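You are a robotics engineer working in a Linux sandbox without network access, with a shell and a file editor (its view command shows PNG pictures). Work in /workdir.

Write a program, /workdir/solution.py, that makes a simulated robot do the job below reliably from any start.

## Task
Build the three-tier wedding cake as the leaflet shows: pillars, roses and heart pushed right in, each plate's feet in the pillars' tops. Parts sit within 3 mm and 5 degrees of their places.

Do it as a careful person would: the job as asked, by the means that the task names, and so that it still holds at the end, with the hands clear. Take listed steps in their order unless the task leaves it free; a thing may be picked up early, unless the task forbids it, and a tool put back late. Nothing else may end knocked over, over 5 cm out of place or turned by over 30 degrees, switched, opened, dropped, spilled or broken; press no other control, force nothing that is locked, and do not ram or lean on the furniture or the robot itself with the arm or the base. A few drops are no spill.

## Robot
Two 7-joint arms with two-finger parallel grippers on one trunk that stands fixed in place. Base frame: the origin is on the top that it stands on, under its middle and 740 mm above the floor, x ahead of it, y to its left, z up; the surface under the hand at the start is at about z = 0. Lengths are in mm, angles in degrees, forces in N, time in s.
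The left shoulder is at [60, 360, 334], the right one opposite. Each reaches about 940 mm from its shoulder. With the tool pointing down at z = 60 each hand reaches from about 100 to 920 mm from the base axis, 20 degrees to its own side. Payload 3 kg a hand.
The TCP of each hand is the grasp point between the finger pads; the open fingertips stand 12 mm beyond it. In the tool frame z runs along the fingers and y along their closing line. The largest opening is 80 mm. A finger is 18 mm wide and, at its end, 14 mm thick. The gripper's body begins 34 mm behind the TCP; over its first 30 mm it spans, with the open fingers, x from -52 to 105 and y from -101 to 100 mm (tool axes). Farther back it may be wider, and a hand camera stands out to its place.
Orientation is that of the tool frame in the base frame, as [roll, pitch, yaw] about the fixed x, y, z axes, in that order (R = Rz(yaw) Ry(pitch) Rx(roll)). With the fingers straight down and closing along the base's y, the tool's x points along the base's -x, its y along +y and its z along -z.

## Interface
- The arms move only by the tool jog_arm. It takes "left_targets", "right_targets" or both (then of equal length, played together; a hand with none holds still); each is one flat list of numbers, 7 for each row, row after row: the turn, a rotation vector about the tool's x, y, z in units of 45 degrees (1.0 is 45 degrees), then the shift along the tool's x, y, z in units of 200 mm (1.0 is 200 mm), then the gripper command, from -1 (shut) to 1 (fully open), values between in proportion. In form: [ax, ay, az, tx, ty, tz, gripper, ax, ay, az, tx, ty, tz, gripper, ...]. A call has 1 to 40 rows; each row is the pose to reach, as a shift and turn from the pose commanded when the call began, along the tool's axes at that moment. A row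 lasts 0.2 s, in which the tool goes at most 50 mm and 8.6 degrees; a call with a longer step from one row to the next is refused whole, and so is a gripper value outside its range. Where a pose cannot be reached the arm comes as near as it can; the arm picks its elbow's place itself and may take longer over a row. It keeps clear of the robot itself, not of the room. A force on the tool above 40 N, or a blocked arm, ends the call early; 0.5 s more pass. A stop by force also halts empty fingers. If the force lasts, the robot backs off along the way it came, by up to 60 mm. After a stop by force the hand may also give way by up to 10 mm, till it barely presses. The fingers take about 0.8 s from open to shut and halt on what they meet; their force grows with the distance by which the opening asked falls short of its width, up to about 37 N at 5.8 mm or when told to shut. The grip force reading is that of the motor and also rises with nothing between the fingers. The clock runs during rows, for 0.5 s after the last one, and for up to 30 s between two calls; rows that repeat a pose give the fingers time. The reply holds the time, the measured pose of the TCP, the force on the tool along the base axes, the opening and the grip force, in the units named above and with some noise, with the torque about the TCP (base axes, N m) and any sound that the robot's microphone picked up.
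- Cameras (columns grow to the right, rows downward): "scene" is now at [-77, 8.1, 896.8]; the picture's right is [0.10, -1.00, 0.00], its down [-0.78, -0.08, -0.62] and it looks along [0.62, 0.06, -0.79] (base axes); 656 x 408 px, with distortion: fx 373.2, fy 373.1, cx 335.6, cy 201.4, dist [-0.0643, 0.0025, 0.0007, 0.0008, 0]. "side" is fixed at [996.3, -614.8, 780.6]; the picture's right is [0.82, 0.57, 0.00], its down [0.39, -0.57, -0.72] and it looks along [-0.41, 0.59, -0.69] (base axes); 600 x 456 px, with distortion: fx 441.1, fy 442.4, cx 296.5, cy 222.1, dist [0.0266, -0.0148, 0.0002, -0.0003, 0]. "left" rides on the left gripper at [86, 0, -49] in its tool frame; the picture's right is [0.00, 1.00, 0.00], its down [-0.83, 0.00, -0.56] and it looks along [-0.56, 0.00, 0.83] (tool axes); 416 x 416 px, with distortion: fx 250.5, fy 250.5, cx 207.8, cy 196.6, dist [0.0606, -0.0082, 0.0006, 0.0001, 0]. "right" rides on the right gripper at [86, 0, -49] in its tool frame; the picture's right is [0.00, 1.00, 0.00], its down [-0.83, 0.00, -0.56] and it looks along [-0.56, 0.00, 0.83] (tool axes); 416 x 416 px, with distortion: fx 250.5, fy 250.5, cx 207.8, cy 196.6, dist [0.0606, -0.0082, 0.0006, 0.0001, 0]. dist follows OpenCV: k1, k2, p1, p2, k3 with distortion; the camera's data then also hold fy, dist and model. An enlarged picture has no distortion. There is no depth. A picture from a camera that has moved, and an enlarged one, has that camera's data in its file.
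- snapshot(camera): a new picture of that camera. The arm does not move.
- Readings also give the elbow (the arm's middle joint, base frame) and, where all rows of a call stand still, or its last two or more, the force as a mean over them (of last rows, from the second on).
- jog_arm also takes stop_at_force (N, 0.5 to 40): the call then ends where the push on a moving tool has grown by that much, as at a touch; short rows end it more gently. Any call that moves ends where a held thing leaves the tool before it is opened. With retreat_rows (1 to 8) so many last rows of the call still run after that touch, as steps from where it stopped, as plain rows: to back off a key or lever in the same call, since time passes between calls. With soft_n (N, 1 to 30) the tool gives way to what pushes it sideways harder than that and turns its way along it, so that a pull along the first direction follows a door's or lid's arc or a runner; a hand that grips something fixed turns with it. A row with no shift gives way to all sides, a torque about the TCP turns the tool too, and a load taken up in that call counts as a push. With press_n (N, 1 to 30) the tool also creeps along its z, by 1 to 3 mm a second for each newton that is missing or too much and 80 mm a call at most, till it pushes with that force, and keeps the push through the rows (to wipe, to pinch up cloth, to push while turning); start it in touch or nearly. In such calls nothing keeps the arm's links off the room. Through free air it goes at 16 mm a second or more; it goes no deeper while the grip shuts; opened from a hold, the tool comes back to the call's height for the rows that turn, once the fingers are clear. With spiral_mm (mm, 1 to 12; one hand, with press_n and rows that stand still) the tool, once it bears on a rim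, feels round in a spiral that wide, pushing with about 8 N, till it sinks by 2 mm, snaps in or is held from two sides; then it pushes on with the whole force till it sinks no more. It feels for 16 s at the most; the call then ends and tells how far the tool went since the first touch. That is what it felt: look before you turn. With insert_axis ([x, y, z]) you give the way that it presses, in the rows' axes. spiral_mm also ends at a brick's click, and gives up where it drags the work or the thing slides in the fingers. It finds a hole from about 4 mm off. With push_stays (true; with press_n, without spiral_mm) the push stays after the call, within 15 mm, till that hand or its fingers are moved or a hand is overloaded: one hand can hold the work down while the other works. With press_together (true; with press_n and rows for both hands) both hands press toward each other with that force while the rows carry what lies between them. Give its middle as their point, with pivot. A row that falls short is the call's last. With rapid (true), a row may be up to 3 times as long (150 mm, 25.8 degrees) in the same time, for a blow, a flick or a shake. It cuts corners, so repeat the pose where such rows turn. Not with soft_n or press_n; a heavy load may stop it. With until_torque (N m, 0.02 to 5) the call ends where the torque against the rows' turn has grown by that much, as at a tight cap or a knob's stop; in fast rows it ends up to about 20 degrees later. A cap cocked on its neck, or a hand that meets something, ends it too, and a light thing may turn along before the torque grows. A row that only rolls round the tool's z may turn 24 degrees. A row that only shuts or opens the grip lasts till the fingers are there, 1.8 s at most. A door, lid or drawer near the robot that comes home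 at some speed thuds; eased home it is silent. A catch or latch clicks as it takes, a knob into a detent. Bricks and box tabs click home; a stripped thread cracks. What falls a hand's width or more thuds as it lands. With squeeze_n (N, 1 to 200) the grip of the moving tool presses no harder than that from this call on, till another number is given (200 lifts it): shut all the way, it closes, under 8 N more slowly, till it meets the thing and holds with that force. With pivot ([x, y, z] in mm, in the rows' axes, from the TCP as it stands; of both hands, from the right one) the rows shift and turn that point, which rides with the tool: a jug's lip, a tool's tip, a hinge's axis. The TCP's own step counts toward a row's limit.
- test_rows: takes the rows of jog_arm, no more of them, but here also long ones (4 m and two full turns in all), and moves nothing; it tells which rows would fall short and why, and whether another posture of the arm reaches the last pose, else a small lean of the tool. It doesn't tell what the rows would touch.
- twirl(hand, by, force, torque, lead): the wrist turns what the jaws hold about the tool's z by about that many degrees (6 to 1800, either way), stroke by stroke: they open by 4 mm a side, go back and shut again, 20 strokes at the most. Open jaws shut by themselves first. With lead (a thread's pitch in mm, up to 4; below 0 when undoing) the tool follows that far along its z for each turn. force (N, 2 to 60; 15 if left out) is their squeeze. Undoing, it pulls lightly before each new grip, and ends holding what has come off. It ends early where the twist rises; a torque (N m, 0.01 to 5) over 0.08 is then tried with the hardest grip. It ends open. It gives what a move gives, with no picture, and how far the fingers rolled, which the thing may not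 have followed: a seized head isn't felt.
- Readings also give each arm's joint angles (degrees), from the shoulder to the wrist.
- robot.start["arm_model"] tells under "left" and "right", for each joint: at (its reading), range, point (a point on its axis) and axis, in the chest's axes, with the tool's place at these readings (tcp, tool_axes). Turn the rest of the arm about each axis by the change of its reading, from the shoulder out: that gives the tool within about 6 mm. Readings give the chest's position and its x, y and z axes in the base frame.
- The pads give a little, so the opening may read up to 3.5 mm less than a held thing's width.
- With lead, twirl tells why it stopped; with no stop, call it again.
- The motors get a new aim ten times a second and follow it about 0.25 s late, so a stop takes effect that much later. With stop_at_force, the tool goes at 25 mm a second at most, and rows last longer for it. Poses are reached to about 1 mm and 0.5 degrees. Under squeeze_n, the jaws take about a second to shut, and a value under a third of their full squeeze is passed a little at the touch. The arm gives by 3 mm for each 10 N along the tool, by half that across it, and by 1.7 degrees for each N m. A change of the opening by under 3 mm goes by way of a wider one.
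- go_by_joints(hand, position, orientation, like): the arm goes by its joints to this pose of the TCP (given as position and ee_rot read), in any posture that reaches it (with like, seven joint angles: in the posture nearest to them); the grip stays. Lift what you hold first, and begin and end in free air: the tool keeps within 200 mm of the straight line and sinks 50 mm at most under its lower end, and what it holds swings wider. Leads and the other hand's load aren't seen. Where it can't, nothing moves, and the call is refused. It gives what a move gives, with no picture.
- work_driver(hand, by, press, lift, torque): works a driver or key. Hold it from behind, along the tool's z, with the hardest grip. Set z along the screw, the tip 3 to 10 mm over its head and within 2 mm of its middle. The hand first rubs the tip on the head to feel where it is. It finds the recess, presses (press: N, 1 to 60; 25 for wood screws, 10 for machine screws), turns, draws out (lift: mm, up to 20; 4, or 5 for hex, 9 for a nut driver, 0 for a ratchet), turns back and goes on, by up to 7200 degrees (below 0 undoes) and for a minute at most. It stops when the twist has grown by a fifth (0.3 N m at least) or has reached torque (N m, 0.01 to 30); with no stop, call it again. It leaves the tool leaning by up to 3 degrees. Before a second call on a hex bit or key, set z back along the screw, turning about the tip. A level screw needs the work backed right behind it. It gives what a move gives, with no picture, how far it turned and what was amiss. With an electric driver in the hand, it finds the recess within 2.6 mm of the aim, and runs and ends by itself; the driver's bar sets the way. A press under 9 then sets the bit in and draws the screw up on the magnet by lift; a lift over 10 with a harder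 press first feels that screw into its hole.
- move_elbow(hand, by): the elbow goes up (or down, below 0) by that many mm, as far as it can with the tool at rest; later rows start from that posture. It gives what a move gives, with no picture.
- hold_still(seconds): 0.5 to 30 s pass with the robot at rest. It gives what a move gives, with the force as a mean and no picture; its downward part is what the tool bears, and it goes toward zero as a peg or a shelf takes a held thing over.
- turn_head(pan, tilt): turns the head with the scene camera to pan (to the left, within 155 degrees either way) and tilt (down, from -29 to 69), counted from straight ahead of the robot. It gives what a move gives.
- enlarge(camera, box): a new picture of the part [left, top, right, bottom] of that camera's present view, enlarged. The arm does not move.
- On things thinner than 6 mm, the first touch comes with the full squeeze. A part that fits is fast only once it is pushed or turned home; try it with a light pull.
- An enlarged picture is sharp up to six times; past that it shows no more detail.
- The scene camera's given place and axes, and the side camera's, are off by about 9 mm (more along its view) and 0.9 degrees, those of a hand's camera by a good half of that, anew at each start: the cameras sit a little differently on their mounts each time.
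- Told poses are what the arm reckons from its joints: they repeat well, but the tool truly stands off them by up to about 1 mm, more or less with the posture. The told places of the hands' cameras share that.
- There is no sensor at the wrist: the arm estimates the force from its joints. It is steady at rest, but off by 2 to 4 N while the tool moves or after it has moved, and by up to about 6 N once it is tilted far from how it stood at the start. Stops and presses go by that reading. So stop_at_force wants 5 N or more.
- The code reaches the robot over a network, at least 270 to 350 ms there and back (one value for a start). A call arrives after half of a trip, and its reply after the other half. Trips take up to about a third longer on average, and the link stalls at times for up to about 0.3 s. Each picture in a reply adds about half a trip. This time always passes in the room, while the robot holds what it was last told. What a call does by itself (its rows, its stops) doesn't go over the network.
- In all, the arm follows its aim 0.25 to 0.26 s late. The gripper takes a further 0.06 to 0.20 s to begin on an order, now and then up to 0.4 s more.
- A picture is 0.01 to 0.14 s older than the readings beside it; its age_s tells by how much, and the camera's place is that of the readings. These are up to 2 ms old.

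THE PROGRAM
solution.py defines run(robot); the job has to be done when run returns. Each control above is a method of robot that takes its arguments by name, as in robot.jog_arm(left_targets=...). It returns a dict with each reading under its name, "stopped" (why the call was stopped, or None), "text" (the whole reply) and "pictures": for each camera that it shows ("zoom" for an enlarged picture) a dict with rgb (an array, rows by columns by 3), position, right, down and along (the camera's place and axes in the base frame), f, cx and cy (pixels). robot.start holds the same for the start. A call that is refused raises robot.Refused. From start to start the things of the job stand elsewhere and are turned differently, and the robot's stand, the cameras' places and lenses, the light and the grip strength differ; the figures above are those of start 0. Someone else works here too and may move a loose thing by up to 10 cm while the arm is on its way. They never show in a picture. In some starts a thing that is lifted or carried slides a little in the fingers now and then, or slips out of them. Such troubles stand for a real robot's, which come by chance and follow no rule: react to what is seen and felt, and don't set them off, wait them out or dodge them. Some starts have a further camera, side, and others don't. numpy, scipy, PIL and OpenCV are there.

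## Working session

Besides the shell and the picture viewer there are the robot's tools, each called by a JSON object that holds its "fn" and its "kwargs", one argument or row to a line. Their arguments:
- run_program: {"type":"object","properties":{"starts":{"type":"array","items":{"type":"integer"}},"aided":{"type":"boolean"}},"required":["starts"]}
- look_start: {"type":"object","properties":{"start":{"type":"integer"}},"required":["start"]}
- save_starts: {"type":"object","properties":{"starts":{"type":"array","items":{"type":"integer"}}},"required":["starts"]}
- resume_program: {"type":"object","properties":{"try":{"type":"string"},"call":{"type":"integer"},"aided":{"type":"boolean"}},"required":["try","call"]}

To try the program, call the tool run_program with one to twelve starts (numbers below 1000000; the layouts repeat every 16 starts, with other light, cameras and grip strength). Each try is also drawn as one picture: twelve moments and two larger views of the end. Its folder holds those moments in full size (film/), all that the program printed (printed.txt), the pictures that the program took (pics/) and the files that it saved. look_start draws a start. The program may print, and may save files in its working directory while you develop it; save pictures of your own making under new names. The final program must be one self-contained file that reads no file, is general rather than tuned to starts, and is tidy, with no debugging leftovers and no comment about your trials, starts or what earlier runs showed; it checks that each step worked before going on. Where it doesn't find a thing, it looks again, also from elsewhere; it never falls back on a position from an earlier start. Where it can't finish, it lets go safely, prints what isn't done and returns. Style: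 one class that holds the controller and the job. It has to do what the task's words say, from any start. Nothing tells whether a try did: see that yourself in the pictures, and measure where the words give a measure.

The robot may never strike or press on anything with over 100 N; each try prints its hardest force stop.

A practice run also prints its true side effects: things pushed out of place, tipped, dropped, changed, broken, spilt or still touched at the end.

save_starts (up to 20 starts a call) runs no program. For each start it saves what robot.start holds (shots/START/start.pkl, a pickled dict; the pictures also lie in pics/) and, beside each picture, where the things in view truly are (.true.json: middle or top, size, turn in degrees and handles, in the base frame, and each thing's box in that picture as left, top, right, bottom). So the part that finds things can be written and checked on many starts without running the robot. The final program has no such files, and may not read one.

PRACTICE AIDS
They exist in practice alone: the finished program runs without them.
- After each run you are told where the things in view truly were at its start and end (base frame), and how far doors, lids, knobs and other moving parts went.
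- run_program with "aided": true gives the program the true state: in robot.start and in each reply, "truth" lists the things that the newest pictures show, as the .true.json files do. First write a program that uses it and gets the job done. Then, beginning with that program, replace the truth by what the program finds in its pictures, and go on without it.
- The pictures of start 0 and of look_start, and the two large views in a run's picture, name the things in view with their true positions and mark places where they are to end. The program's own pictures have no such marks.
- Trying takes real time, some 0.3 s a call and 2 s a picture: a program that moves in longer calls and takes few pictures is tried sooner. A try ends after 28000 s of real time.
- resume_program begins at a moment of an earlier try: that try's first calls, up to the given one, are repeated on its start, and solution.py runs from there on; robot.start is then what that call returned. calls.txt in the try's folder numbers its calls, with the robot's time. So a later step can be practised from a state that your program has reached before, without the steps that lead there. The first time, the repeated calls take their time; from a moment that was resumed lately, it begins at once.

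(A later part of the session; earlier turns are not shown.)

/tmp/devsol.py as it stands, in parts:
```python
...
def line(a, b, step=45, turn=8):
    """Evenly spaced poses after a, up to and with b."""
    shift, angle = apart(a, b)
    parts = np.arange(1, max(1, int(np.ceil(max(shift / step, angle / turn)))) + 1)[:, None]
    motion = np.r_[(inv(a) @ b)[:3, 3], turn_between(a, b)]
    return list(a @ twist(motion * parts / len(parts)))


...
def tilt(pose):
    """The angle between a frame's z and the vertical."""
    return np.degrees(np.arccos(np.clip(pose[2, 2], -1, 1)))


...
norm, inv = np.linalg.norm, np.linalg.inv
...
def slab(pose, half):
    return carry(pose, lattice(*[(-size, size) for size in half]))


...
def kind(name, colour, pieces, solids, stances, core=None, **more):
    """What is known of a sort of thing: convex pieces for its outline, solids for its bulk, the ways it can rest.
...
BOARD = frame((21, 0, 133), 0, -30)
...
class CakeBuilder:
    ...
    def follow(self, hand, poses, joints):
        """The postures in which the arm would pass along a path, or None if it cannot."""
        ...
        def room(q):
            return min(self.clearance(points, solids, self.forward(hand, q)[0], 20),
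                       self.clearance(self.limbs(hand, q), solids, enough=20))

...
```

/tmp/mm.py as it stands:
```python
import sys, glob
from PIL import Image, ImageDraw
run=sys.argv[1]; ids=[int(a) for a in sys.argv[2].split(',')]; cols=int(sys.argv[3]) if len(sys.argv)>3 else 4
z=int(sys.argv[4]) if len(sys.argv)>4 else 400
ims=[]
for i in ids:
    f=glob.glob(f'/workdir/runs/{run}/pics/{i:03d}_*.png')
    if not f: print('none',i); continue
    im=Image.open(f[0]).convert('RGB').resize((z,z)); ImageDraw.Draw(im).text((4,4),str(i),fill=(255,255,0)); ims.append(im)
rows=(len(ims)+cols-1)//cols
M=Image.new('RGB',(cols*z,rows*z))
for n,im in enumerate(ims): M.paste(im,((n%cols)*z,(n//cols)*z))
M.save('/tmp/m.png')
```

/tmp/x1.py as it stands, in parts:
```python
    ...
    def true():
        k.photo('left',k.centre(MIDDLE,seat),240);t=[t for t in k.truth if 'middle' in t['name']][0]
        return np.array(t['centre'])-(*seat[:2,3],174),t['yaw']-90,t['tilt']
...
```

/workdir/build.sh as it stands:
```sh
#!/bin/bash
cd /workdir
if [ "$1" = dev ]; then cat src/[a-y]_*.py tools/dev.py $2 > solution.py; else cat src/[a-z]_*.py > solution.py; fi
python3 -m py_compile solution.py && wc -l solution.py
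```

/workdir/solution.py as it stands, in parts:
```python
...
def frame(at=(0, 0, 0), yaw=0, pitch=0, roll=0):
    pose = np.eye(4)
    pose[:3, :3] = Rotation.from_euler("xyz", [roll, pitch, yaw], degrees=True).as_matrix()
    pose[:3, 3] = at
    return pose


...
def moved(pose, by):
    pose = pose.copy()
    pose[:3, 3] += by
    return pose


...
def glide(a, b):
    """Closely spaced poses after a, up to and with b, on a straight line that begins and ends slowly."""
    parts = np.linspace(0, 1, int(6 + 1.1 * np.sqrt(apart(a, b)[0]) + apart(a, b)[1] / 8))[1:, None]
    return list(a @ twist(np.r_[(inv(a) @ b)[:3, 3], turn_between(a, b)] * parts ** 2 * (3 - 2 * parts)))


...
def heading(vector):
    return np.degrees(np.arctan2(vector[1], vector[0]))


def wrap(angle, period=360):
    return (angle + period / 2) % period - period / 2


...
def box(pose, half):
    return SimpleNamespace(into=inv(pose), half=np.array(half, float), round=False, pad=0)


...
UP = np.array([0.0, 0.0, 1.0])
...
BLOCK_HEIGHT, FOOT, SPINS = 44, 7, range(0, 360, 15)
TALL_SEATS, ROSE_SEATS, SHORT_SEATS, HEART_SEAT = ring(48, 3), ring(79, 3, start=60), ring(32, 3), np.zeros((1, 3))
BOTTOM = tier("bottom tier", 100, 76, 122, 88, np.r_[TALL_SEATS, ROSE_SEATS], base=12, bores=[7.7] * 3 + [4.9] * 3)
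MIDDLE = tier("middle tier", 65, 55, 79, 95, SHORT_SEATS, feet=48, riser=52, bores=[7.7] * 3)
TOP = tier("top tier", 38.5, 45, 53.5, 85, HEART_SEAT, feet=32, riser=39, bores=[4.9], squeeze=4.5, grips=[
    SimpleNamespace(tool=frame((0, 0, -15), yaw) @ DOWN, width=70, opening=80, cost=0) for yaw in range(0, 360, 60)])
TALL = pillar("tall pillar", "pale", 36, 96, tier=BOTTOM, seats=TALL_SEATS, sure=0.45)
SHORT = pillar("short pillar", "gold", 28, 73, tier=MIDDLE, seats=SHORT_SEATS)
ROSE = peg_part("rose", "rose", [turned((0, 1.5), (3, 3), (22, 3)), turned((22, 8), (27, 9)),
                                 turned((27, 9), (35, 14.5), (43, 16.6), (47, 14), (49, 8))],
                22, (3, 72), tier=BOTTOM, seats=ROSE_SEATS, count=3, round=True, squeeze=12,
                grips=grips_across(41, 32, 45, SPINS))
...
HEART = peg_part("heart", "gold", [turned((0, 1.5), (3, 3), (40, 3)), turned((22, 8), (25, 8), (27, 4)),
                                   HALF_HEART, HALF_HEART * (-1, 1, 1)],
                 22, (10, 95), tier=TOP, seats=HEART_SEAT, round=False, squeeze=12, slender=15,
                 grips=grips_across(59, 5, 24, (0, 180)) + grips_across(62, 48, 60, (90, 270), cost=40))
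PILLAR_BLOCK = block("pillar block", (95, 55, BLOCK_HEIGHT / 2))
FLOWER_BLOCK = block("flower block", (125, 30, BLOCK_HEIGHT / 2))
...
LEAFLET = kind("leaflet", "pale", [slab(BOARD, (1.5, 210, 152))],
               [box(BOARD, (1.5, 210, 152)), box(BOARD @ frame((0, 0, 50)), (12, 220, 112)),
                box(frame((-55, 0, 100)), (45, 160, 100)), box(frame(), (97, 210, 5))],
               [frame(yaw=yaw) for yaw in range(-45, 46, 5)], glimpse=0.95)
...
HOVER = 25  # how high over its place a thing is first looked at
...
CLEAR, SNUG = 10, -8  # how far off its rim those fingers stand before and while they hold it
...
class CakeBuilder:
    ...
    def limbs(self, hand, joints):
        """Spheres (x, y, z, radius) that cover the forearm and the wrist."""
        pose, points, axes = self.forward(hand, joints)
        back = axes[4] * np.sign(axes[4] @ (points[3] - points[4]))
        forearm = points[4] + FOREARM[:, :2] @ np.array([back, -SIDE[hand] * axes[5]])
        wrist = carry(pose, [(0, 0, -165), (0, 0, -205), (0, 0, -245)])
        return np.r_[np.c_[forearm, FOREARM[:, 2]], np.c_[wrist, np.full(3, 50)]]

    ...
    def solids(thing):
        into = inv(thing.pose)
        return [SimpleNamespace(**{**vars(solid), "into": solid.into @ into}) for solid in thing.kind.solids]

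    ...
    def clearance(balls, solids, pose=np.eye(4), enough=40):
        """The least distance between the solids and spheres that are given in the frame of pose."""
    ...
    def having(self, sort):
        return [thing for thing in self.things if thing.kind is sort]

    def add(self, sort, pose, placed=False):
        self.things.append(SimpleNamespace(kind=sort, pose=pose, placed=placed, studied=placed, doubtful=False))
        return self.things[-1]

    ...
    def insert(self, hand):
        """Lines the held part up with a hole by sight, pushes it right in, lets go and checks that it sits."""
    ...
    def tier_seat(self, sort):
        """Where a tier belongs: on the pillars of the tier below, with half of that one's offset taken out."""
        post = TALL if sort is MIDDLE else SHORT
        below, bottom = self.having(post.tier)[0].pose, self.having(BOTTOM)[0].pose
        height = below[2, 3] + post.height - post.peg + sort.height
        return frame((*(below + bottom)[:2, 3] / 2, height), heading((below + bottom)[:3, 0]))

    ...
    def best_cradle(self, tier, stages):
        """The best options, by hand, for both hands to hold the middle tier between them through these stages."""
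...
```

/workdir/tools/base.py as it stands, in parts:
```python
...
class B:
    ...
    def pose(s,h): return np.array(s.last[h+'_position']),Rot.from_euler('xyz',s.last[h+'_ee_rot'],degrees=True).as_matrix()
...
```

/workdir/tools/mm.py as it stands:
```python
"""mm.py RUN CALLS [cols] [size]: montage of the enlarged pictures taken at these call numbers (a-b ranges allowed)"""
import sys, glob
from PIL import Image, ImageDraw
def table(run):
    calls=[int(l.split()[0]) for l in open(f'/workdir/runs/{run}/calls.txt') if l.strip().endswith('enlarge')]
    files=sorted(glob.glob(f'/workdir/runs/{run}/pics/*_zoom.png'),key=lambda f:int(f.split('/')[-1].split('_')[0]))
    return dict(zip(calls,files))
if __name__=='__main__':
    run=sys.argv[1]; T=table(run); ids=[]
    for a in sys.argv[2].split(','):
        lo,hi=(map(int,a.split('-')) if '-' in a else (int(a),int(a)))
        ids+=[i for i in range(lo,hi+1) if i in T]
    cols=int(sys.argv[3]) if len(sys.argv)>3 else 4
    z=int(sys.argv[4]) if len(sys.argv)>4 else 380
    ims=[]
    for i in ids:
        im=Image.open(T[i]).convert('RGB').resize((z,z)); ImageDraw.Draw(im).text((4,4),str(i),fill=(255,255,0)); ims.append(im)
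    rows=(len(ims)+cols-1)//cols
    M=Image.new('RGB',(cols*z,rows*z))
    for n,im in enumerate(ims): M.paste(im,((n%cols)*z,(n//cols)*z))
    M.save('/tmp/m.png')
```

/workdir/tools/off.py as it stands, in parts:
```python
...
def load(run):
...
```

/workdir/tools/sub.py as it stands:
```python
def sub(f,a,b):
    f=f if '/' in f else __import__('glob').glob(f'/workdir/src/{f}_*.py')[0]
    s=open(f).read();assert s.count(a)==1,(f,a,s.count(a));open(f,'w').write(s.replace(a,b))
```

```bash
cd /workdir && cat tools/fake.py | head -50; cat > /tmp/cr.py <<'E'
import sys,pickle,glob,json,time,os
sys.path.insert(0,'/workdir/tools')
import numpy as np
from types import SimpleNamespace
M={};exec(open(os.environ.get('SOL','/workdir/solution.py')).read(),M);globals().update({k:v for k,v in M.items() if not k.startswith('__')})
def things(n):
    T={}
    for f in [f for f in glob.glob('/workdir/shots/*/pics/*.true.json') if int(f.split('/')[3])%16==n]:
        for t in json.load(open(f))['things']:T[t['name'],tuple(t['centre'])]=t
    return T.values()
def world(n):
    k=CakeBuilder(SimpleNamespace(start=pickle.load(open(f'/workdir/shots/{n}/start.pkl','rb'))))
    for t in things(n):
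        nm,c,yaw=t['name'],np.array(t['centre'],float),t['yaw']
        if 'bottom' in nm:k.add(BOTTOM,frame((*c[:2],88),180),True)
        if 'middle cake' in nm:k.add(MIDDLE,frame((*c[:2],95),yaw+90))
        if 'top cake' in nm:k.add(TOP,frame((*c[:2],85),yaw+90))
        if 'pillar block' in nm:k.add(PILLAR_BLOCK,frame(c,yaw))
        if 'flower block' in nm:k.add(FLOWER_BLOCK,frame(c,yaw))
        if 'leaflet' in nm:k.add(LEAFLET,frame((*c[:2],0),yaw-90))
        if 'gold' in nm and c[2]>45:k.add(SHORT,frame((*c[:2],16)))
        if 'heart' in nm:k.add(HEART,frame((*c[:2],22),yaw))
    cake=k.having(BOTTOM)[0]
    for s in ROSE_SEATS:k.add(ROSE,cake.pose@frame(s-22*UP),True)
    for s in TALL_SEATS:k.add(TALL,cake.pose@frame(s-36*UP),True)
    return k
def cradle(k):
    tier=k.having(MIDDLE)[0];start,seat=tier.pose,k.tier_seat(MIDDLE)
    lifted, over = moved(start, (seat[2, 3] + HOVER - start[2, 3]) * UP), moved(seat, HOVER * UP)
    low, across = moved(seat, (FOOT + 1) * UP), glide(lifted, over)
    stages = [(moved(start, 90 * UP), CLEAR), (moved(start, 40 * UP), CLEAR), (start, CLEAR), (start, SNUG)]
    stages += [(pose, SNUG) for pose in [lifted] + across[5::6] + [over, low]]
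    return k.best_cradle(tier, stages + [(low, CLEAR), (moved(low, 90 * UP), CLEAR)])
OLD=[box(frame((30, 0, 133), 0, -26.5), (1.5, 210, 148.5)),box(frame((-55, 0, 100)), (45, 160, 100))]
B=frame((21, 0, 133), 0, -30);TRUE=[box(B,(1.5,210,152))]
def show(k,n,name,solids):
    if solids:LEAFLET.solids=solids
    t=time.time();p=cradle(k);lf=k.having(LEAFLET)[0];LEAFLET.solids,keep=TRUE,LEAFLET.solids
    y=heading(k.having(MIDDLE)[0].pose[:3,0])
    print(n,name,p and [(o.lean,o.spin,int(wrap(o.side+y)),round(o.room)) for o in p.values()],'true clearance',p and [int(min(k.clearance(k.limbs(h,q),k.solids(lf),enough=99) for q in o.way)) for h,o in p.items()],'%.0fs'%(time.time()-t),flush=True)
    LEAFLET.solids=keep
if __name__=='__main__':
    for n in map(int,sys.argv[1:]):
        k=world(n)
        show(k,n,'old',OLD);show(k,n,'true',TRUE+OLD[1:])
E
export OMP_NUM_THREADS=1; (python3 /tmp/cr.py 9 2 > /tmp/a.txt 2>&1 & python3 /tmp/cr.py 8 14 >/tmp/b.txt 2>&1; wait); cat /tmp/a.txt /tmp/b.txt
```

```text
"""kinematic stand-in for the robot, to shake out bugs before a real try"""
import pickle,sys,numpy as np,runpy
from scipy.spatial.transform import Rotation as Rot
sys.path.insert(0,'/workdir/tools')
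from kin import truth
class Fake:
    class Refused(Exception):pass
    def __init__(s,n,M):
        s.M=M;s.start=pickle.load(open(f'/workdir/shots/{n}/start.pkl','rb'));s.start['truth']=truth(n);s.r=dict(s.start);s.k=M['CakeBuilder'](s);s.cmd={h:s.k.tool(h) for h in('left','right')};s.n=0
    def put(s,h,P,q=None):
        q=s.k.inverse(h,P,np.array(s.r[h+'_joint angles'] if q is None else q,float))
        if q is None:print('   fake: row falls short',h,P[:3,3].round());return
        s.cmd[h]=P;s.r[h+'_joint angles']=q.tolist();s.r[h+'_position']=P[:3,3].tolist();s.r[h+'_ee_rot']=Rot.from_matrix(P[:3,:3]).as_euler('xyz',degrees=True).tolist()
    def jog_arm(s,**k):
        s.r=dict(s.r);s.n+=1
        for h in('left','right'):
            if h+'_targets' in k:
                R=np.array(k[h+'_targets']).reshape(-1,7);assert len(R)<=40;P0=s.cmd[h];last=P0
                for r in R:
                    P=P0@s.M['twist'](np.r_[r[3:6]*200,r[:3]*45]);d,a=s.M['apart'](last,P);assert d<50 and a<8.6,(d,a);last=P;s.put(h,P)
                s.r[h+'_finger_gap']=(r[6]+1)*40
        s.r['time_s']+=0.9+0.2*len(R);return s.r
    def hold_still(s,**k):return s.r
    def go_by_joints(s,hand,position,orientation,like):
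        s.r=dict(s.r);s.gbj=getattr(s,'gbj',0)+1;s.put(hand,s.M['frame'](position,*orientation[::-1]),like);s.r['time_s']+=3;return s.r
    def enlarge(s,camera,box):
        C=s.cmd[camera]@s.k.arms[camera].mount;c=s.start['pictures'][camera];z=416/(box[2]-box[0])
        return dict(pictures=dict(zoom=dict(rgb=np.full((416,416,3),100,np.uint8),position=C[:3,3],right=C[:3,0],down=C[:3,1],along=C[:3,2],f=c['f']*z,cx=(c['cx']-box[0])*z,cy=(c['cy']-box[1])*z)))
if __name__=='__main__':
    M=runpy.run_path('/workdir/solution.py');M['run'](Fake(int(sys.argv[1]),M))
9 old [(27, 0, 47, 12), (27, 0, -133, 12)] true clearance [99, 16] 8s
9 true [(30, 0, 47, 12), (30, 0, -133, 12)] true clearance [99, 8] 2s
2 old [(27, 0, 71, 12), (27, 0, -108, 2)] true clearance [99, 16] 45s
2 true [(24.5, 0, 65, 12), (24.5, 0, -114, 12)] true clearance [99, 8] 28s
8 old [(27, 0, 38, 12), (27, 0, -142, 11)] true clearance [99, 18] 12s
8 true [(30, 0, 38, 12), (30, 0, -142, 11)] true clearance [99, 11] 5s
14 old None true clearance None 4s
14 true None true clearance None 4s
```

```bash
cd /workdir && python3 - <<'E'
import sys;sys.path.insert(0,'tools')
from sub import sub
sub('b','''BOARD = frame((21, 0, 133), 0, -30)
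LEAFLET = kind("leaflet", "pale", [slab(BOARD, (1.5, 210, 152))],
               [box(BOARD, (1.5, 210, 152)), box(BOARD @ frame((0, 0, 50)), (12, 220, 112)),
                box(frame((-55, 0, 100)), (45, 160, 100)), box(frame(), (97, 210, 5))],
               [frame(yaw=yaw) for yaw in range(-45, 46, 5)], glimpse=0.95)''',
'''BOARD = frame((21, 0, 133), 0, -30), (1.5, 210, 152)
LEAFLET = kind("leaflet", "pale", [slab(*BOARD)],
               [box(*BOARD), box(frame((-55, 0, 100)), (45, 160, 100)), box(frame(), (97, 210, 4))],
               [frame(yaw=yaw) for yaw in range(-45, 46, 5)], glimpse=0.95)''')
sub('c','''least = [min(room(q) - 3, 0) for _, q in ends]''','''least = [min(room(q) - 3, 8) for _, q in ends]''')
sub('c','''way = self.follow(hand, [pose, moved(pose, rise * UP)], q)
''','''way = self.follow(hand, [pose] + line(pose, moved(pose, rise * UP), 25), q)
''')
E
./build.sh dev && cp solution.py /tmp/devsol.py && ./build.sh && export OMP_NUM_THREADS=1 OPENBLAS_NUM_THREADS=1 SOL=/tmp/devsol.py && (python3 tools/fake2.py 2 9 0 1 3 4 5 6 > /tmp/fa.txt 2>&1 & python3 tools/fake2.py 14 8 7 10 11 12 13 15 > /tmp/fb.txt 2>&1; wait); cat /tmp/fa.txt /tmp/fb.txt; for n in $(seq 0 15); do echo $n $(grep -h CRADLE /tmp/f$n/trace.txt); done
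```

```text
1894 solution.py
1822 solution.py
2 unknown ['flower block'] The cake is built.
  sim 531 s, real 90 s, calls 194
9 unknown ['flower block'] The cake is built.
  sim 485 s, real 31 s, calls 178
0 unknown ['flower block'] The cake is built.
  sim 511 s, real 40 s, calls 192
1 unknown ['pillar block'] The cake is built.
  sim 469 s, real 41 s, calls 177
3 unknown ['flower block'] The cake is built.
  sim 502 s, real 43 s, calls 178
4 unknown ['pillar block', 'flower block'] The cake is built.
  sim 532 s, real 44 s, calls 192
5 unknown ['pillar block'] The cake is built.
  sim 485 s, real 62 s, calls 179
6 unknown ['pillar block', 'flower block'] The cake is built.
  sim 491 s, real 57 s, calls 178
14 unknown ['flower block'] The cake is built.
  sim 582 s, real 65 s, calls 208
8 unknown ['flower block'] The cake is built.
  sim 619 s, real 68 s, calls 218
7 unknown ['pillar block'] The cake is built.
  sim 471 s, real 52 s, calls 178
10 unknown ['flower block'] The cake is built.
  sim 584 s, real 70 s, calls 209
11 unknown ['flower block'] The cake is built.
  sim 481 s, real 43 s, calls 178
12 unknown ['pillar block'] The cake is built.
  sim 477 s, real 36 s, calls 179
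13 unknown ['pillar block'] The cake is built.
  sim 489 s, real 48 s, calls 179
15 unknown ['pillar block'] The cake is built.
  sim 487 s, real 50 s, calls 179
0 237/27 #161 CRADLE [(30, 0, 80, 12), (30, 0, -100, 12)]
1 196/26 #143 CRADLE [(30, 0, 47, 11), (30, 0, -133, 12)]
2 248/71 #164 CRADLE [(24.5, 0, 65, 12), (24.5, 0, -114, 12)]
3 201/28 #143 CRADLE [(30, 0, 50, 9), (30, 0, -130, 12)]
4 236/26 #161 CRADLE [(30, 0, 45, 10), (30, 0, -134, 11)]
5 200/45 #144 CRADLE [(27, 180, 29, 3), (27, 0, -151, 8)]
6 199/39 #143 CRADLE [(30, 0, 33, 11), (30, 0, -146, 7)]
7 200/31 #145 CRADLE [(30, 0, 93, 12), (30, 0, -87, 10)]
8 318/56 #189 CRADLE [(30, 0, 38, 12), (30, 0, -142, 11)]
9 205/17 #144 CRADLE [(30, 0, 47, 12), (30, 0, -133, 12)]
10 293/53 #182 CRADLE [(30, 0, 20, 11), (30, 0, -159, 7)]
11 198/29 #143 CRADLE [(30, 0, 44, 12), (30, 0, -136, 12)]
12 199/21 #143 CRADLE [(30, 0, 47, 11), (30, 0, -133, 12)]
13 200/28 #144 CRADLE [(30, 0, 24, 12), (30, 0, -156, 11)]
14 277/54 #181 CRADLE [(27, 180, 30, 11), (27, 0, -150, 11)]
15 196/37 #143 CRADLE [(30, 180, 20, 11), (30, 0, -159, 7)]
```

```bash
cd /workdir && cat src/g_pegs.py
```

```text
    # ---------------------------------------------------------------- taking up and putting down

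    def approach(self, hand, thing, grip):
        """The option of taking a thing with a grip: from afar, from near, into the grip and up."""
        hold = thing.pose @ grip.tool
        path = [moved(hold @ frame((0, 0, -back)), rise * UP)
                for back, rise in ((45, 75), (45, 0), (20, 0), (0, 0), (0, thing.kind.peg + 25))]
        slope = 180 - tilt(hold)
        return SimpleNamespace(path=path, grip=grip, gap=grip.opening, slope=slope,
                               cost=grip.cost + 0.4 * slope + self.effort(hand, hold))

    def approaches(self, hand, thing):
        """Yields the ways to take a thing; there are none for a part that lies under something."""
        sort, solids = thing.kind, self.obstacles(thing)
        rooms = [self.clearance(sort.bulk, solids[1:], moved(thing.pose, rise * UP)) for rise in range(0, 70, 8)]
        if tilt(thing.pose) > 45 and min(rooms) < min(rooms[0], 1) - 2:
            return iter([])
        options = [self.approach(hand, thing, grip) for grip in sort.grips if (thing.pose @ grip.tool)[2, 2] < -0.5]
        return self.plan(hand, options, solids)

    def holds(self, hand):
        width = self.arms[hand].load.grip.width
        return 0.6 * width < self.gap(hand) < width + 9

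    def take(self, hand, thing, option):
        """Goes for a thing, looking at it twice on the way, grips it and lifts it."""
        arm, sort, grip, views = self.arms[hand], thing.kind, option.grip, []
        arm.gap = grip.opening
        self.go(hand, option)
        for stage in (1, 2):
            views.append(self.photo(hand, self.centre(sort, thing.pose), 1.2 * sort.length + 40))
            self.refit(thing, views)
            option = next(self.plan(hand, [self.approach(hand, thing, grip)], self.obstacles(thing)), None)
            if option is None:
                raise Setback(f"there is no room to take the {sort.name} this way")
            self.ease(hand, option.path[stage])
        reached = self.ease(hand, option.path[3], step=4, stop_at_force=7)
        if reached:
            self.grip(hand, 0, sort.squeeze)
        arm.load = SimpleNamespace(kind=sort, grasp=inv(grip.tool), grip=grip, origin=thing.pose, failures=0)
        if not reached or not self.holds(hand):
            self.let_go(hand)
            self.forget(thing)
            raise Setback(f"the fingers missed the {sort.name}")
        self.forget(thing)
        if not self.jog({hand: [moved(arm.aim, (sort.peg + 25) * UP)]}, stop_at_force=12) or not self.holds(hand):
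            raise Setback(f"the {sort.name} did not come up in the fingers")

    def let_go(self, hand, back=60):
        """Opens the fingers and draws them back."""
        arm = self.arms[hand]
        opening, arm.load = arm.load.grip.opening, None
        self.grip(hand, opening)
        self.jog({hand: [arm.aim @ frame((0, 0, -back))]}, step=20)

    def free_spots(self):
        """Places on the bare table with room round them, the roomiest first."""
        spots = lattice(range(440, 800, 30), range(-500, 560, 30), [0])
        room = np.min([distance(solid, spots + 20 * UP) for solid in self.obstacles()[1:]], 0)
        bare = [max(self.sample(self.colour(view, "table"), self.project(view, spot + ring(70, 12))).mean()
                    for view in self.overviews.values()) > 0.9 for spot in spots]
        order = np.argsort(norm(spots - (600, 0, 0), axis=1) / 8 - np.minimum(room, 130))
        return spots[order][np.array(bare)[order] & (room[order] > 70)]

    def set_down(self, hand):
        """Puts what a hand holds on the bare table; a peg part so that it can be taken up well, if that can be."""
        arm, tolls, choice = self.arms[hand], {}, None
        sort, spots = arm.load.kind, self.free_spots()
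        spots = spots[np.argsort(SIDE[hand] * spots[:, 1] < 0, kind="stable")][:15:3]
        stances = [stance for stance in sort.stances if grounded(sort, stance)]
        for spot, stance in product(spots, stances[::-1][::4] + stances[:1]):
            pose, options = moved(stance, spot - self.centre(sort, stance) * (1, 1, 0)), []
            for spin in SPINS if sort.round else (0, 180):
                hold = moved(pose, 1.5 * UP) @ frame(yaw=spin) @ inv(arm.load.grasp)
                if hold[2, 2] < -0.6:
                    options.append(SimpleNamespace(path=[moved(hold, 80 * UP), moved(hold, 20 * UP), hold], pose=pose,
                                                   cost=180 - tilt(hold) + self.effort(hand, hold)))
            option = next(self.plan(hand, options, self.obstacles(), gap=arm.load.grip.opening), None)
            choice = choice or option
            if option and (not sort.peg or self.choose_grip(SimpleNamespace(kind=sort, pose=pose), tolls)):
                choice = option
                break
        if choice is None:
            raise Setback(f"there is no room to put the {sort.name} down")
        self.go(hand, choice)
        self.move(hand, choice.path[1])
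        self.ease(hand, choice.path[2], step=3, stop_at_force=6)
        self.let_go(hand)
        self.add(sort, choice.pose)

    def stroke(self, part, pose, step, side):
        """A hand and its option for dragging a part that lies at a pose by one step, under the shut fingertips.

        side is the share of the step across the part, which rolls that way at half the fingers' speed.
        """
        leans = [frame()]
        leans += [frame((0, 0, 0), yaw, lean) @ frame(yaw=-yaw) for lean in (9, 22) for yaw in range(0, 360, 45)]
        for hand in self.nearer_first(pose[:3, 3]):
            options = []
            for height, lean, yaw in product((part.kind.peg + 2, part.kind.length - 5), leans, range(0, 360, 20)):
                spot = carry(pose, [height * UP])[0] - side / 2
                start = moved(lean @ frame(yaw=yaw) @ DOWN, spot) @ frame((0, 0, -25))
                path = [moved(start, shift) for shift in (50 * UP, 10 * UP, 0, step + side, step + side + 50 * UP)]
                options.append(SimpleNamespace(path=path, gap=0, cost=2 * tilt(lean) + self.effort(hand, start)))
            for option in self.plan(hand, options, self.obstacles(part), spare=8):
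                return hand, option
        return None

    def drag(self, part, way):
        """Drags a lying part along a level vector, or the first part of it. Returns whether the hands can."""
        axis, strokes = part.pose[:3, 2] * (1, 1, 0), []
        side = way - (way @ axis) * axis
        count = 1 + int(max(norm(side) / 12, norm(way) / 55))
        for number in range(count):
            strokes.append(self.stroke(part, moved(part.pose, way * number / count), way / count, side / count))
            if strokes[-1] is None:
                return False
        for hand, option in strokes[:3]:
            arm, (_, near, start, end, _) = self.arms[hand], option.path
            arm.gap = 0
            self.go(hand, option)
            self.ease(hand, near)
            self.ease(hand, start, step=2, stop_at_force=6)
            self.jog({hand: [arm.aim] * 4 + [moved(arm.aim, (end - start)[:3, 3])]}, step=2, press_n=6)
            self.jog({hand: [moved(arm.aim, 50 * UP)]}, step=15, rest=2)
            arm.aim, part.pose = self.tool(hand), moved(part.pose, way / count)
        self.study(part)
        return True

    def elbow_room(self, part):
        """The most room that a hand would have round it in taking a part; -1 if it cannot."""
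        return max([option.room for hand in HANDS for option in islice(self.approaches(hand, part), 5)], default=-1)

    def shift(self, part):
        """Lays an awkward part out in the open, or drags it to where it can be gripped. Returns whether it could."""
        for hand in self.nearer_first(part.pose[:3, 3]):
            for option in self.approaches(hand, part):
                self.take(hand, part, option)
                self.set_down(hand)
                return True
        start, solids, ways = part.pose, self.obstacles(part)[1:], []
        for length, turn in product((22, 34, 65, 100, 140), range(0, 360, 45)) if tilt(start) > 45 else []:
            way = carry(frame(yaw=heading(start[:3, 2]) + turn), [(length, 0, 0)])[0]
            rooms = [self.clearance(part.kind.bulk, solids, moved(start, way * share))
                     for share in (0, 0.15, 0.4, 0.7, 1)]
            on_table = distance(TABLE_TOP, [self.centre(part.kind, start) + way])[0] < -45
            if on_table and min(rooms) > min(rooms[0], 0) - 2:
                part.pose = moved(start, way)
                room, part.pose = self.elbow_room(part), start
                if room > 2:
                    ways.append((length - 15 * room, way))
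        return any(self.drag(part, way) for _, way in sorted(ways, key=lambda entry: entry[0]))

    def make_room(self):
        """Moves the parts that lie where the arms could not get at them past the finished cake."""
        for _ in range(8):
            self.survey()
            cake, fixtures = self.having(BOTTOM)[0].pose, self.fixtures
            self.fixtures = fixtures + [drum(cake, 97, 0, 30), drum(cake, 80, 0, 165)]
            parts = [part for part in self.things if part.kind.peg and not part.placed and tilt(part.pose) > 45
                     and norm((part.pose - cake)[:2, 3]) < 280 and self.elbow_room(part) < 4]
            self.fixtures = fixtures
            if not any(map(self.shift, parts)):
                break

    # ---------------------------------------------------------------- roses, pillars and the heart

    def free_holes(self, sort):
        into = inv(self.having(sort.tier)[0].pose)
        filled = [carry(into @ thing.pose, [sort.peg * UP])[0] for thing in self.having(sort) if thing.placed]
        return [socket for socket in sort.seats if all(norm(socket - other) > 10 for other in filled)]

    def insertions(self, hand, sort, grasp, gap):
        """Yields the ways to bring a part that is held like this into one of its free holes.

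        A part that is held from above takes the farthest hole, which leaves the near ones for a leaning hand.
        """
        tier, free, options = self.having(sort.tier)[0], self.free_holes(sort), []
        free.sort(key=lambda socket: -norm(carry(tier.pose, [socket]) - self.arms[hand].points[1]))
        for (rank, socket), spin in product(enumerate(free), SPINS if sort.round else (90, 270)):
            seat = frame(socket - sort.peg * UP, spin)
            home = tier.pose @ seat @ inv(grasp)
            path = [moved(home, (sort.peg + HOVER) * UP), home, home @ frame((0, 0, -60))]
            cost = self.effort(hand, home) + 30 * rank * (tilt(home) > 160)
            options.append(SimpleNamespace(path=path, seat=seat, cost=cost))
        return self.plan(hand, options, self.obstacles(), gap=gap)

    def choose_grip(self, part, tolls):
        """The best hand and approach for taking a part and then putting it in; tolls keeps what the latter costs."""
        least, choice = np.inf, None
        for hand in self.nearer_first(part.pose[:3, 3]):
            for option in self.approaches(hand, part):
                grip, key = option.grip, (hand, option.grip.family)
                if option.cost > least - 25:
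                    break
                if key not in tolls:
                    way = grip.family and next(self.insertions(hand, part.kind, inv(grip.tool), grip.opening), None)
                    tolls[key] = way.cost if way else np.inf
                if option.cost + tolls[key] < least:
                    least, choice = option.cost + tolls[key], (hand, option)
        return choice

    def fetch(self, sort):
        """Takes up a part so that it can be put in; one that lies too awkwardly is first laid out in the open."""
        for _ in range(6):
            parts, tolls = self.loose(sort), {}
            for part in parts:
                choice = self.choose_grip(part, tolls)
                if choice:
                    return self.take(choice[0], part, choice[1])
            if not any(map(self.shift, parts)):
                self.forget(parts[0])
                break
        raise Setback(f"the {sort.name} cannot be reached")

    def post_lookout(self, hand, work, point, tier, slants, turns=range(0, 360, 15)):
        """Takes a hand to its work, and the other's camera to where it sees a point there across this one's sight."""
        other, closing = OTHER[hand], heading(work.path[0][:3, 1])
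        sight = self.obstacles(tier) + self.arm_solids(hand, work.way[0], pad=0)
        options = self.viewpoints(other, point, slants, (330, 400), sight, closing + np.array(turns), near=12)
        for option in options:
            option.cost += 0.02 * wrap(option.yaw - closing, 180) ** 2
        busy = [solid for joints in work.way[::2] + work.way[-1:] for solid in self.arm_solids(hand, joints, pad=35)]
        option = next(self.plan(other, options, self.obstacles() + busy, spare=20), None)
        if option is not None:
            self.go(other, option)
        self.go(hand, work)
        posted = option is not None and apart(self.tool(other), option.path[0])[0] < 10
        return [hand, other] if posted else [hand]

    def hole_offset(self, view, tier, near, solids):
        """How far from their known places a tier's open holes appear, going mostly by the one near a point."""
        grey = np.log(cv2.GaussianBlur(view.rgb.mean(2), (0, 0), 0.7) + 10)
        shifts, offsets, weights = lattice(*[np.linspace(-6.5, 6.5, 45)] * 2, [0]), [], []
        for socket, bore in zip(carry(tier.pose, tier.kind.sockets), tier.kind.bores):
            inner, outer = (self.sample(grey, self.project(view, socket + shifts[:, None] + ring(bore + side, 32)))
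                            for side in (-0.7, 0.7))
            rim = np.clip((outer - inner) / 0.3, -1, 1).mean(1)
            if rim.max() > 0.75 and self.visible(view, socket + ring(bore, 12), solids).mean() > 0.6:
                offsets.append(shifts[rim > rim.max() - 0.12].mean(0))
                weights.append((20 + norm(socket - near)) ** -2)
        return np.average(offsets, 0, weights) if offsets else None

    def gauge(self, hand, views):
        """Measures how the load sits in the fingers, which squash it a little if it is cake."""
        load, tool = self.arms[hand].load, self.tool(hand)
        if not self.holds(hand):
            raise Setback(f"the {load.kind.name} slipped out of the fingers")
        squash = 1 if load.kind.peg else (self.gap(hand) + 1.5) / (2 * load.kind.radius)
        expected = tool @ np.diag([1, squash, 1, 1]) @ load.grasp
        for spread in (2.5, 0.7, 2.5, 1.5, 5, 1.5), (6, 1, 8, 2, 20, 2):
            pose, mark = self.fit(load.kind, expected, views, spread, self.clutter(), tool, rounds=14)
            if mark > 0.15:
                load.grasp = inv(tool) @ pose @ inv(expected) @ tool @ load.grasp
                return
        raise Setback(f"the {load.kind.name} cannot be made out in the fingers")

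    def insert(self, hand):
        """Lines the held part up with a hole by sight, pushes it right in, lets go and checks that it sits."""
        load = self.arms[hand].load
        sort, tier = load.kind, self.having(load.kind.tier)[0]
        work = next(self.insertions(hand, sort, load.grasp, load.grip.opening), None)
        if work is None:
            raise Setback(f"the {sort.name} cannot be put in as it is held")
        hole = carry(tier.pose @ work.seat, [sort.peg * UP])[0]
        eyes, offsets = self.post_lookout(hand, work, hole, tier, (62, 52, 70)), {}

        def pictures(height):
            span = height + sort.length
            views = [self.photo(eye, hole + 0.4 * span * UP, span + 50) for eye in eyes]
            part = SimpleNamespace(kind=sort, pose=moved(tier.pose @ work.seat, (sort.peg + height) * UP))
            for view in views:
                offset = self.hole_offset(view, tier, hole, self.clutter(tier) + self.solids(part))
                offsets[view.hand] = offsets.get(view.hand) if offset is None else offset
            if all(offset is None for offset in offsets.values()):
                self.find_cake()
                raise Setback(f"the holes in the {tier.kind.name} were not seen")
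            own = np.zeros(3) if offsets[hand] is None else offsets[hand]
            for view in views[1:]:
                view.pose = moved(view.pose, 0 if offsets[view.hand] is None else own - offsets[view.hand])
            return views, moved(tier.pose @ work.seat, own)

        def tool_at(height):
            place = spun(seat, (self.tool(hand) @ load.grasp)[:3, 0]) if sort.round else seat
            return moved(place, (sort.peg + height) * UP) @ inv(load.grasp)

        height = HOVER
        for _ in range(6):
            views, seat = pictures(height)
            self.gauge(hand, views)
            shift, angle = apart(self.tool(hand) @ load.grasp, tool_at(height) @ load.grasp)
            if angle > 10:
                raise Setback(f"the {sort.name} turned in the fingers")
            if height < HOVER and shift < 1.5 and angle < 3:
                depths = np.r_[4, 2:-9:-1.5, -12:4 - sort.peg:-4, np.array([3.5, 2, 0.7, -0.5]) - sort.peg]
                self.ease(hand, *map(tool_at, depths), stop_at_force=6)
                if self.tool(hand)[2, 3] < tool_at(3 - sort.peg)[2, 3]:
                    break
                self.move(hand, moved(self.arms[hand].aim, (tool_at(9) - self.tool(hand))[2, 3] * UP), step=10)
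            else:
                self.ease(hand, tool_at(9), step=5, rest=2, stop_at_force=6)
            height = 9
        else:
            raise Setback(f"the {sort.name} does not go into its hole")
        self.let_go(hand)
        if not self.check_part(sort, *pictures(-sort.peg)):
            raise Setback(f"the {sort.name} does not sit in its place")

    def check_part(self, sort, views, seat):
        """Whether pictures show a part right in its seat; it then counts as placed, and as loose if it is not quite."""
        spread = np.array([1, 1, 4, 1, 1, 0 if sort.round else 4])
        pose, mark = max((self.fit(sort, seat, views, spread * share, self.clutter()) for share in (0.3, 1)),
                         key=lambda fit: fit[1])
        sits = mark > 0.15 and np.less(apart(pose, seat), (2.5, 4.5)).all()
        if mark > 0.15:
            self.add(sort, seat if sits else frame(pose[:3, 3], heading(pose[:3, 0])), sits).studied = True
        return sits

    def review(self, sort):
        """Looks for a missing part on its tier. Returns whether it sits in a hole that was taken to be free."""
        tier = self.having(sort.tier)[0]
        views = self.look_twice(tier.pose[:3, 3] + 20 * UP, 2 * tier.kind.radius + 50, tier)
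        for socket in self.free_holes(sort):
            if self.missing(sort) and self.check_part(sort, views, tier.pose @ frame(socket - sort.peg * UP, 90)):
                return True
        pose, mark = self.search_top(sort, tier, views)
        if self.missing(sort) and mark > 0.3:
            self.add(sort, self.squared(sort, pose)).studied = True
        return False

    def mount_part(self, sort):
        if not self.carriers(sort):
            if self.setbacks and self.missing(sort) and self.review(sort):
                return
            self.fetch(sort)
        self.insert(self.carriers(sort)[0])
```

```bash
cd /workdir && cat > /tmp/leans.py <<'E'
from lg import *
import json
from mm import table
rows=[]
for d in sorted(glob.glob('/workdir/runs/0[2-9]*_start*')):
    run=d.split('/')[-1];n=int(run.split('start')[1])%16
    if not os.path.exists(d+'/calls.txt') or os.path.exists(d+'/trace.txt'):continue
    k=CakeBuilder(SimpleNamespace(start=pickle.load(open(f'/workdir/shots/{n}/start.pkl','rb'))))
    out=[]
    for c,p in table(run).items():
        J=json.load(open(p.replace('.png','.json')));told=np.eye(4);told[:3]=np.c_[J['right'],J['down'],J['along'],J['position']]
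        tool=told@inv(k.arms['right'].mount)
        if c>150 and 39<tool[2,3]<48 and 17<180-tilt(tool)<33 and J['f']<500:out.append('%d:%.0f@%.0f'%(c,180-tilt(tool),heading(tool[:3,0])))
    rows.append((n,run,out))
for r in sorted(rows):print(*r)
E
sed -i '1a import os' /tmp/leans.py; PYTHONPATH=$PYTHONPATH:tools python3 /tmp/leans.py
```

```text
0 027_start1008 ['237:30@80', '238:30@-100']
0 033_start7008 ['237:30@80', '238:30@-100']
0 043_start112000 ['246:30@80', '247:30@-100']
0 047_start200000 ['240:30@86', '241:30@-94']
0 054_start500000 ['244:30@80', '245:30@-100']
1 027_start2001 ['204:30@47', '205:30@-134']
1 034_start8001 ['227:30@46', '228:30@-133']
1 043_start128001 ['208:30@47', '209:30@-133']
1 048_start300001 ['209:30@46', '210:30@-133']
2 027_start3010 ['234:30@71', '235:30@-109']
2 033_start7010 ['255:30@71', '256:30@-108']
2 043_start144002 ['336:30@72', '337:30@-108']
2 047_start200002 ['262:30@71', '263:30@-109']
2 054_start500002 ['237:30@72', '238:30@-108']
3 027_start4003 ['208:30@56', '209:30@-124']
3 034_start8003 ['207:30@56', '208:30@-124']
3 043_start160003 ['227:30@56', '228:30@-124']
3 048_start300003 []
3 049_start300003 []
3 052_start300003 ['218:30@56', '219:30@-124']
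3 053_start400003 ['214:30@55', '215:30@-124']
4 027_start5012 []
4 033_start7012 ['266:30@-134']
4 042_start73604 ['246:30@-134']
4 047_start200004 ['249:30@-134']
4 054_start500004 ['246:30@-134']
5 027_start6005 ['199:27@-151']
5 034_start8005 ['206:27@-151']
5 048_start300005 ['217:27@-151', '240:27@-149', '264:27@-153', '294:27@-153', '319:27@-152', '345:27@-152', '370:27@-152', '400:27@-151', '424:27@-150', '449:27@-150']
5 052_start300005 ['204:27@-151']
5 053_start400005 ['209:27@-151']
6 042_start44406 ['211:30@52', '212:30@-128']
6 048_start300006 ['208:30@53', '209:30@-128']
7 033_start7015 ['206:30@93', '207:30@-87']
7 053_start400007 ['211:30@93', '212:30@-87']
8 034_start8008 ['270:27@38', '271:27@-142']
8 042_start86408 ['277:27@39', '278:27@-142']
8 047_start200008 ['269:27@39', '270:27@-141']
8 054_start500008 ['272:27@38', '273:27@-142']
9 042_start31209 ['211:27@47', '212:27@-133', '235:27@44', '236:27@-136']
9 048_start300009 ['208:27@47', '209:27@-133', '232:27@41', '233:27@-138']
9 053_start400009 ['210:27@47', '211:27@-133', '234:27@43', '235:27@-137', '261:27@39', '262:27@-141']
10 034_start8010 ['256:30@45', '257:30@-135']
10 047_start200010 ['290:30@45', '291:30@-135']
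11 042_start52811 ['211:30@43', '212:30@-136']
11 053_start400011 ['211:30@44', '212:30@-136']
12 033_start7004 ['207:30@47', '208:30@-133']
12 053_start400012 ['213:30@47', '214:30@-133']
13 042_start60813 ['221:30@24', '222:30@-157']
13 054_start400013 ['210:30@24', '211:30@-157']
14 033_start7022 ['290:27@-150']
14 043_start176014 ['300:27@-150']
14 047_start200014 ['303:27@-137']
15 034_start8015 ['212:30@-159']
15 054_start400015 ['217:30@-158']
15 055_start400015 []
```

```bash
cd /workdir && PYTHONPATH=$PYTHONPATH:tools python3 - <<'E'
import sys;sys.path.insert(0,'/tmp')
from cr import things
for n in range(16):
    print(n,[(t['name'][:22],t['centre'],t['yaw'],t['size'][0]) for t in things(n) if 'middle' in t['name'] or 'leaflet' in t['name']])
print({t['name'] for t in things(9)})
E
grep -n "jog\|sag\|CRADLE" runs/028_start409/trace.txt | sed -n '/CRADLE/,+32p' | cut -c1-200
```

```text
0 [('middle cake tier', [502.0, 390.0, 62.0], 110.0, 158.0), ('wedding cake leaflet', [293.0, -147.0, 133.0], 86.0, 420.0), ('middle cake tier', [501.0, 390.0, 62.0], 110.0, 158.0)]
1 [('middle cake tier', [520.0, 293.0, 62.0], 89.0, 158.0), ('wedding cake leaflet', [341.0, -340.0, 133.0], 87.0, 420.0)]
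2 [('middle cake tier', [496.0, 309.0, 62.0], 96.0, 158.0), ('wedding cake leaflet', [340.0, -152.0, 133.0], 92.0, 420.0)]
3 [('middle cake tier', [506.0, 318.0, 62.0], 68.0, 158.0), ('wedding cake leaflet', [347.0, -290.0, 133.0], 93.0, 420.0)]
4 [('middle cake tier', [519.0, 349.0, 62.0], 124.0, 158.0), ('wedding cake leaflet', [362.0, -259.0, 133.0], 91.0, 420.0)]
5 [('middle cake tier', [566.0, 319.0, 62.0], 83.0, 158.0), ('wedding cake leaflet', [329.0, -146.0, 133.0], 93.0, 420.0), ('wedding cake leaflet', [328.0, -146.0, 133.0], 93.0, 420.0)]
6 [('middle cake tier', [533.0, 310.0, 62.0], 106.0, 158.0), ('wedding cake leaflet', [295.0, -197.0, 133.0], 99.0, 420.0)]
7 [('middle cake tier', [485.0, 344.0, 62.0], 117.0, 158.0), ('wedding cake leaflet', [319.0, -296.0, 133.0], 90.0, 420.0)]
8 [('middle cake tier', [496.0, 347.0, 62.0], 116.0, 158.0), ('wedding cake leaflet', [288.0, -122.0, 133.0], 89.0, 420.0)]
9 [('middle cake tier', [456.0, 402.0, 62.0], 83.0, 158.0), ('wedding cake leaflet', [353.0, -82.0, 133.0], 96.0, 420.0)]
10 [('middle cake tier', [537.0, 271.0, 62.0], 93.0, 158.0), ('wedding cake leaflet', [354.0, -341.0, 133.0], 100.0, 420.0)]
11 [('middle cake tier', [516.0, 309.0, 62.0], 68.0, 158.0), ('wedding cake leaflet', [308.0, -213.0, 133.0], 101.0, 420.0)]
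12 [('middle cake tier', [521.0, 244.0, 62.0], 89.0, 158.0), ('wedding cake leaflet', [345.0, -254.0, 133.0], 96.0, 420.0), ('middle cake tier', [521.0, 245.0, 62.0], 89.0, 158.0)]
13 [('middle cake tier', [458.0, 263.0, 62.0], 60.0, 158.0), ('wedding cake leaflet', [335.0, -253.0, 133.0], 100.0, 420.0), ('middle cake tier', [458.0, 264.0, 62.0], 60.0, 158.0)]
14 [('middle cake tier', [550.0, 288.0, 62.0], 108.0, 158.0), ('middle cake tier', [551.0, 288.0, 62.0], 108.0, 158.0), ('wedding cake leaflet', [331.0, -134.0, 133.0], 104.0, 420.0)]
15 [('middle cake tier', [591.0, 292.0, 62.0], 93.0, 158.0), ('wedding cake leaflet', [312.0, -283.0, 133.0], 78.0, 420.0)]
{'middle cake tier', 'tall white pillar', 'sugar rose', 'narrow wooden riser', 'top cake tier', 'wide wooden riser', 'heart topper', 'short gold pillar', 'bottom cake tier', 'flower block', 'pillar block', 'wedding cake leaflet'}
348:399/693 #204 CRADLE [(27, 0, 46, 12), (27, 0, -133, 12)]
350:409/703 #205   . jog l 16 [519.  468.7 189.9] t152.9 y46.2 lag [0.28 0.38] F [-0.4 -0.5  2.3] gap 59.90 0.00 
351:410/705 #206   . jog l 3 [519.4 469.1 124.7] t153.0 y46.3 lag [0.58 0.31] F [-1.4  1.3  1.8] gap 59.90 0.10 
352:418/715 #207   . jog r 34 [392.9 335.6 190.2] t153.1 y-133.4 lag [0.62 0.15] F [ 1.6 -0.3  2.1] gap 59.70 0.10 
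354:422/720 #209   . jog r 3 [393.9 335.7 124.6] t153.1 y-133.4 lag [0.47 0.23] F [-0.1  1.1  1.7] gap 59.70 0.00 
358:424/725 #212   . jog l 3 [519.1 468.6  64.5] t153.0 y46.3 lag [0.34 0.31] F [-0.5  2.6  1.3] gap 59.90 0.10 
359:424/725 #212   . jog r 3 [393.7 335.8  64.7] t153.1 y-133.4 lag [0.31 0.23] F [-0.8  1.3  1.3] gap 59.70 0.00 
360:426/729 #213   . jog l 8 [519.8 468.8  34.5] t153.0 y46.3 lag [0.7  0.31] F [-2.3  1.1  1. ] gap 59.90 0.10 
361:426/729 #213   . jog r 8 [393.4 335.8  35.2] t153.1 y-133.4 lag [0.48 0.23] F [0.7 2.  2. ] gap 59.70 0.10 
362:428/731 #214   . jog l 5 [513.9 461.8  34.7] t153.0 y46.2 lag [0.9  0.36] F [-0.6  3.7  1.4] gap 59.90 0.10 
363:428/731 #214   . jog r 5 [399.6 342.   34.9] t153.1 y-133.4 lag [0.21 0.23] F [-0.2 -0.2  1.4] gap 59.70 0.00 
364:432/740 #215   . jog l 14 [510.6 460.1  35.5] t153.1 y46.3 lag [2.09 0.32] F [ 3.8  7.  -0.1] gap 60.00 0.80 
365:432/740 #215   . jog r 14 [401.4 344.9  34.1] t153.0 y-133.3 lag [2.02 0.27] F [-5.7 -6.6  0. ] gap 59.90 0.50 
366:437/753 #216   . jog l 22 [509.1 458.2  35.2] t153.2 y46.3 lag [3.54 0.37] F [4.1 7.5 1.1] gap 60.20 1.10 
367:437/753 #216   . jog r 22 [403.7 347.8  34.7] t153.0 y-133.3 lag [2.32 0.27] F [-5.8 -4.4  2.4] gap 59.90 1.00 
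368:442/763 #217   . jog l 18 [507.5 456.1  43.7] t153.1 y46.3 lag [0.9  0.38] F [ 0.7  4.3 -0.9] gap 59.90 0.30 
369:442/763 #217   . jog r 18 [405.4 348.2  42.4] t153.2 y-133.4 lag [1.51 0.29] F [-3.9 -0.9 -2. ] gap 59.70 0.80 
370:442/765 #218   photo 87 left ['mount_middle', 'sags', 'sag']
371:442/765 #218  sag left 2.8/2.8/2.8 [([456.0, 402.0, 68.0], 1)]
372:442/766 #219   photo 88 right ['mount_middle', 'sags', 'sag']
373:442/766 #219  sag right 3.8/3.8/3.8 [([456.0, 402.0, 68.0], 1)]
374:452/790 #220   . jog l 40 [658.1 212.3 172.1] t153.2 y53.6 lag [1.82 0.26] F [-0.2  3.8  0.5] gap 60.00 0.10 
375:452/790 #220   . jog r 40 [570.2  91.2 171.2] t153.1 y-126.3 lag [1.11 0.14] F [-4.2  0.5  0.1] gap 59.90 0.70 
376:453/793 #221   . jog l 2 [659.2 210.4 172.2] t153.1 y53.6 lag [1.4  0.24] F [1.2 3.3 0. ] gap 60.00 0.80 
377:453/793 #221   . jog r 2 [571.5  90.3 171.2] t153.1 y-126.4 lag [0.67 0.24] F [-3.   1.  -1.1] gap 59.90 0.50 
378:453/795 #222   photo 89 left ['mount_middle', 'sags', 'sag']
379:453/795 #222  sag left 1.8/1.8/1.5 [([615.0, 150.0, 197.0], 1)]
380:453/797 #223   photo 90 right ['mount_middle', 'sags', 'sag']
381:453/797 #223  sag right 3.0/3.2/3.2 [([615.0, 150.0, 197.0], 1)]
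382:457/804 #224   . jog l 11 [658.4 210.2 157.4] t153.1 y53.5 lag [0.91 0.3 ] F [0.1 5.  2.6] gap 60.00 0.90 
383:457/804 #224   . jog r 11 [571.3  90.2 156.6] t153.0 y-126.3 lag [0.77 0.12] F [-1.4 -1.6  2.1] gap 59.90 0.40 
384:466/824 #225   . jog l 38 [663.8 215.8 156.9] t153.1 y53.4 lag [0.84 0.4 ] F [-1.2 -1.3  0.9] gap 59.90 0.70 
385:466/824 #225   . jog r 38 [565.9  82.8 156.7] t153.0 y-126.3 lag [0.84 0.12] F [ 0.3  1.5 -0.1] gap 59.70 0.40 
```

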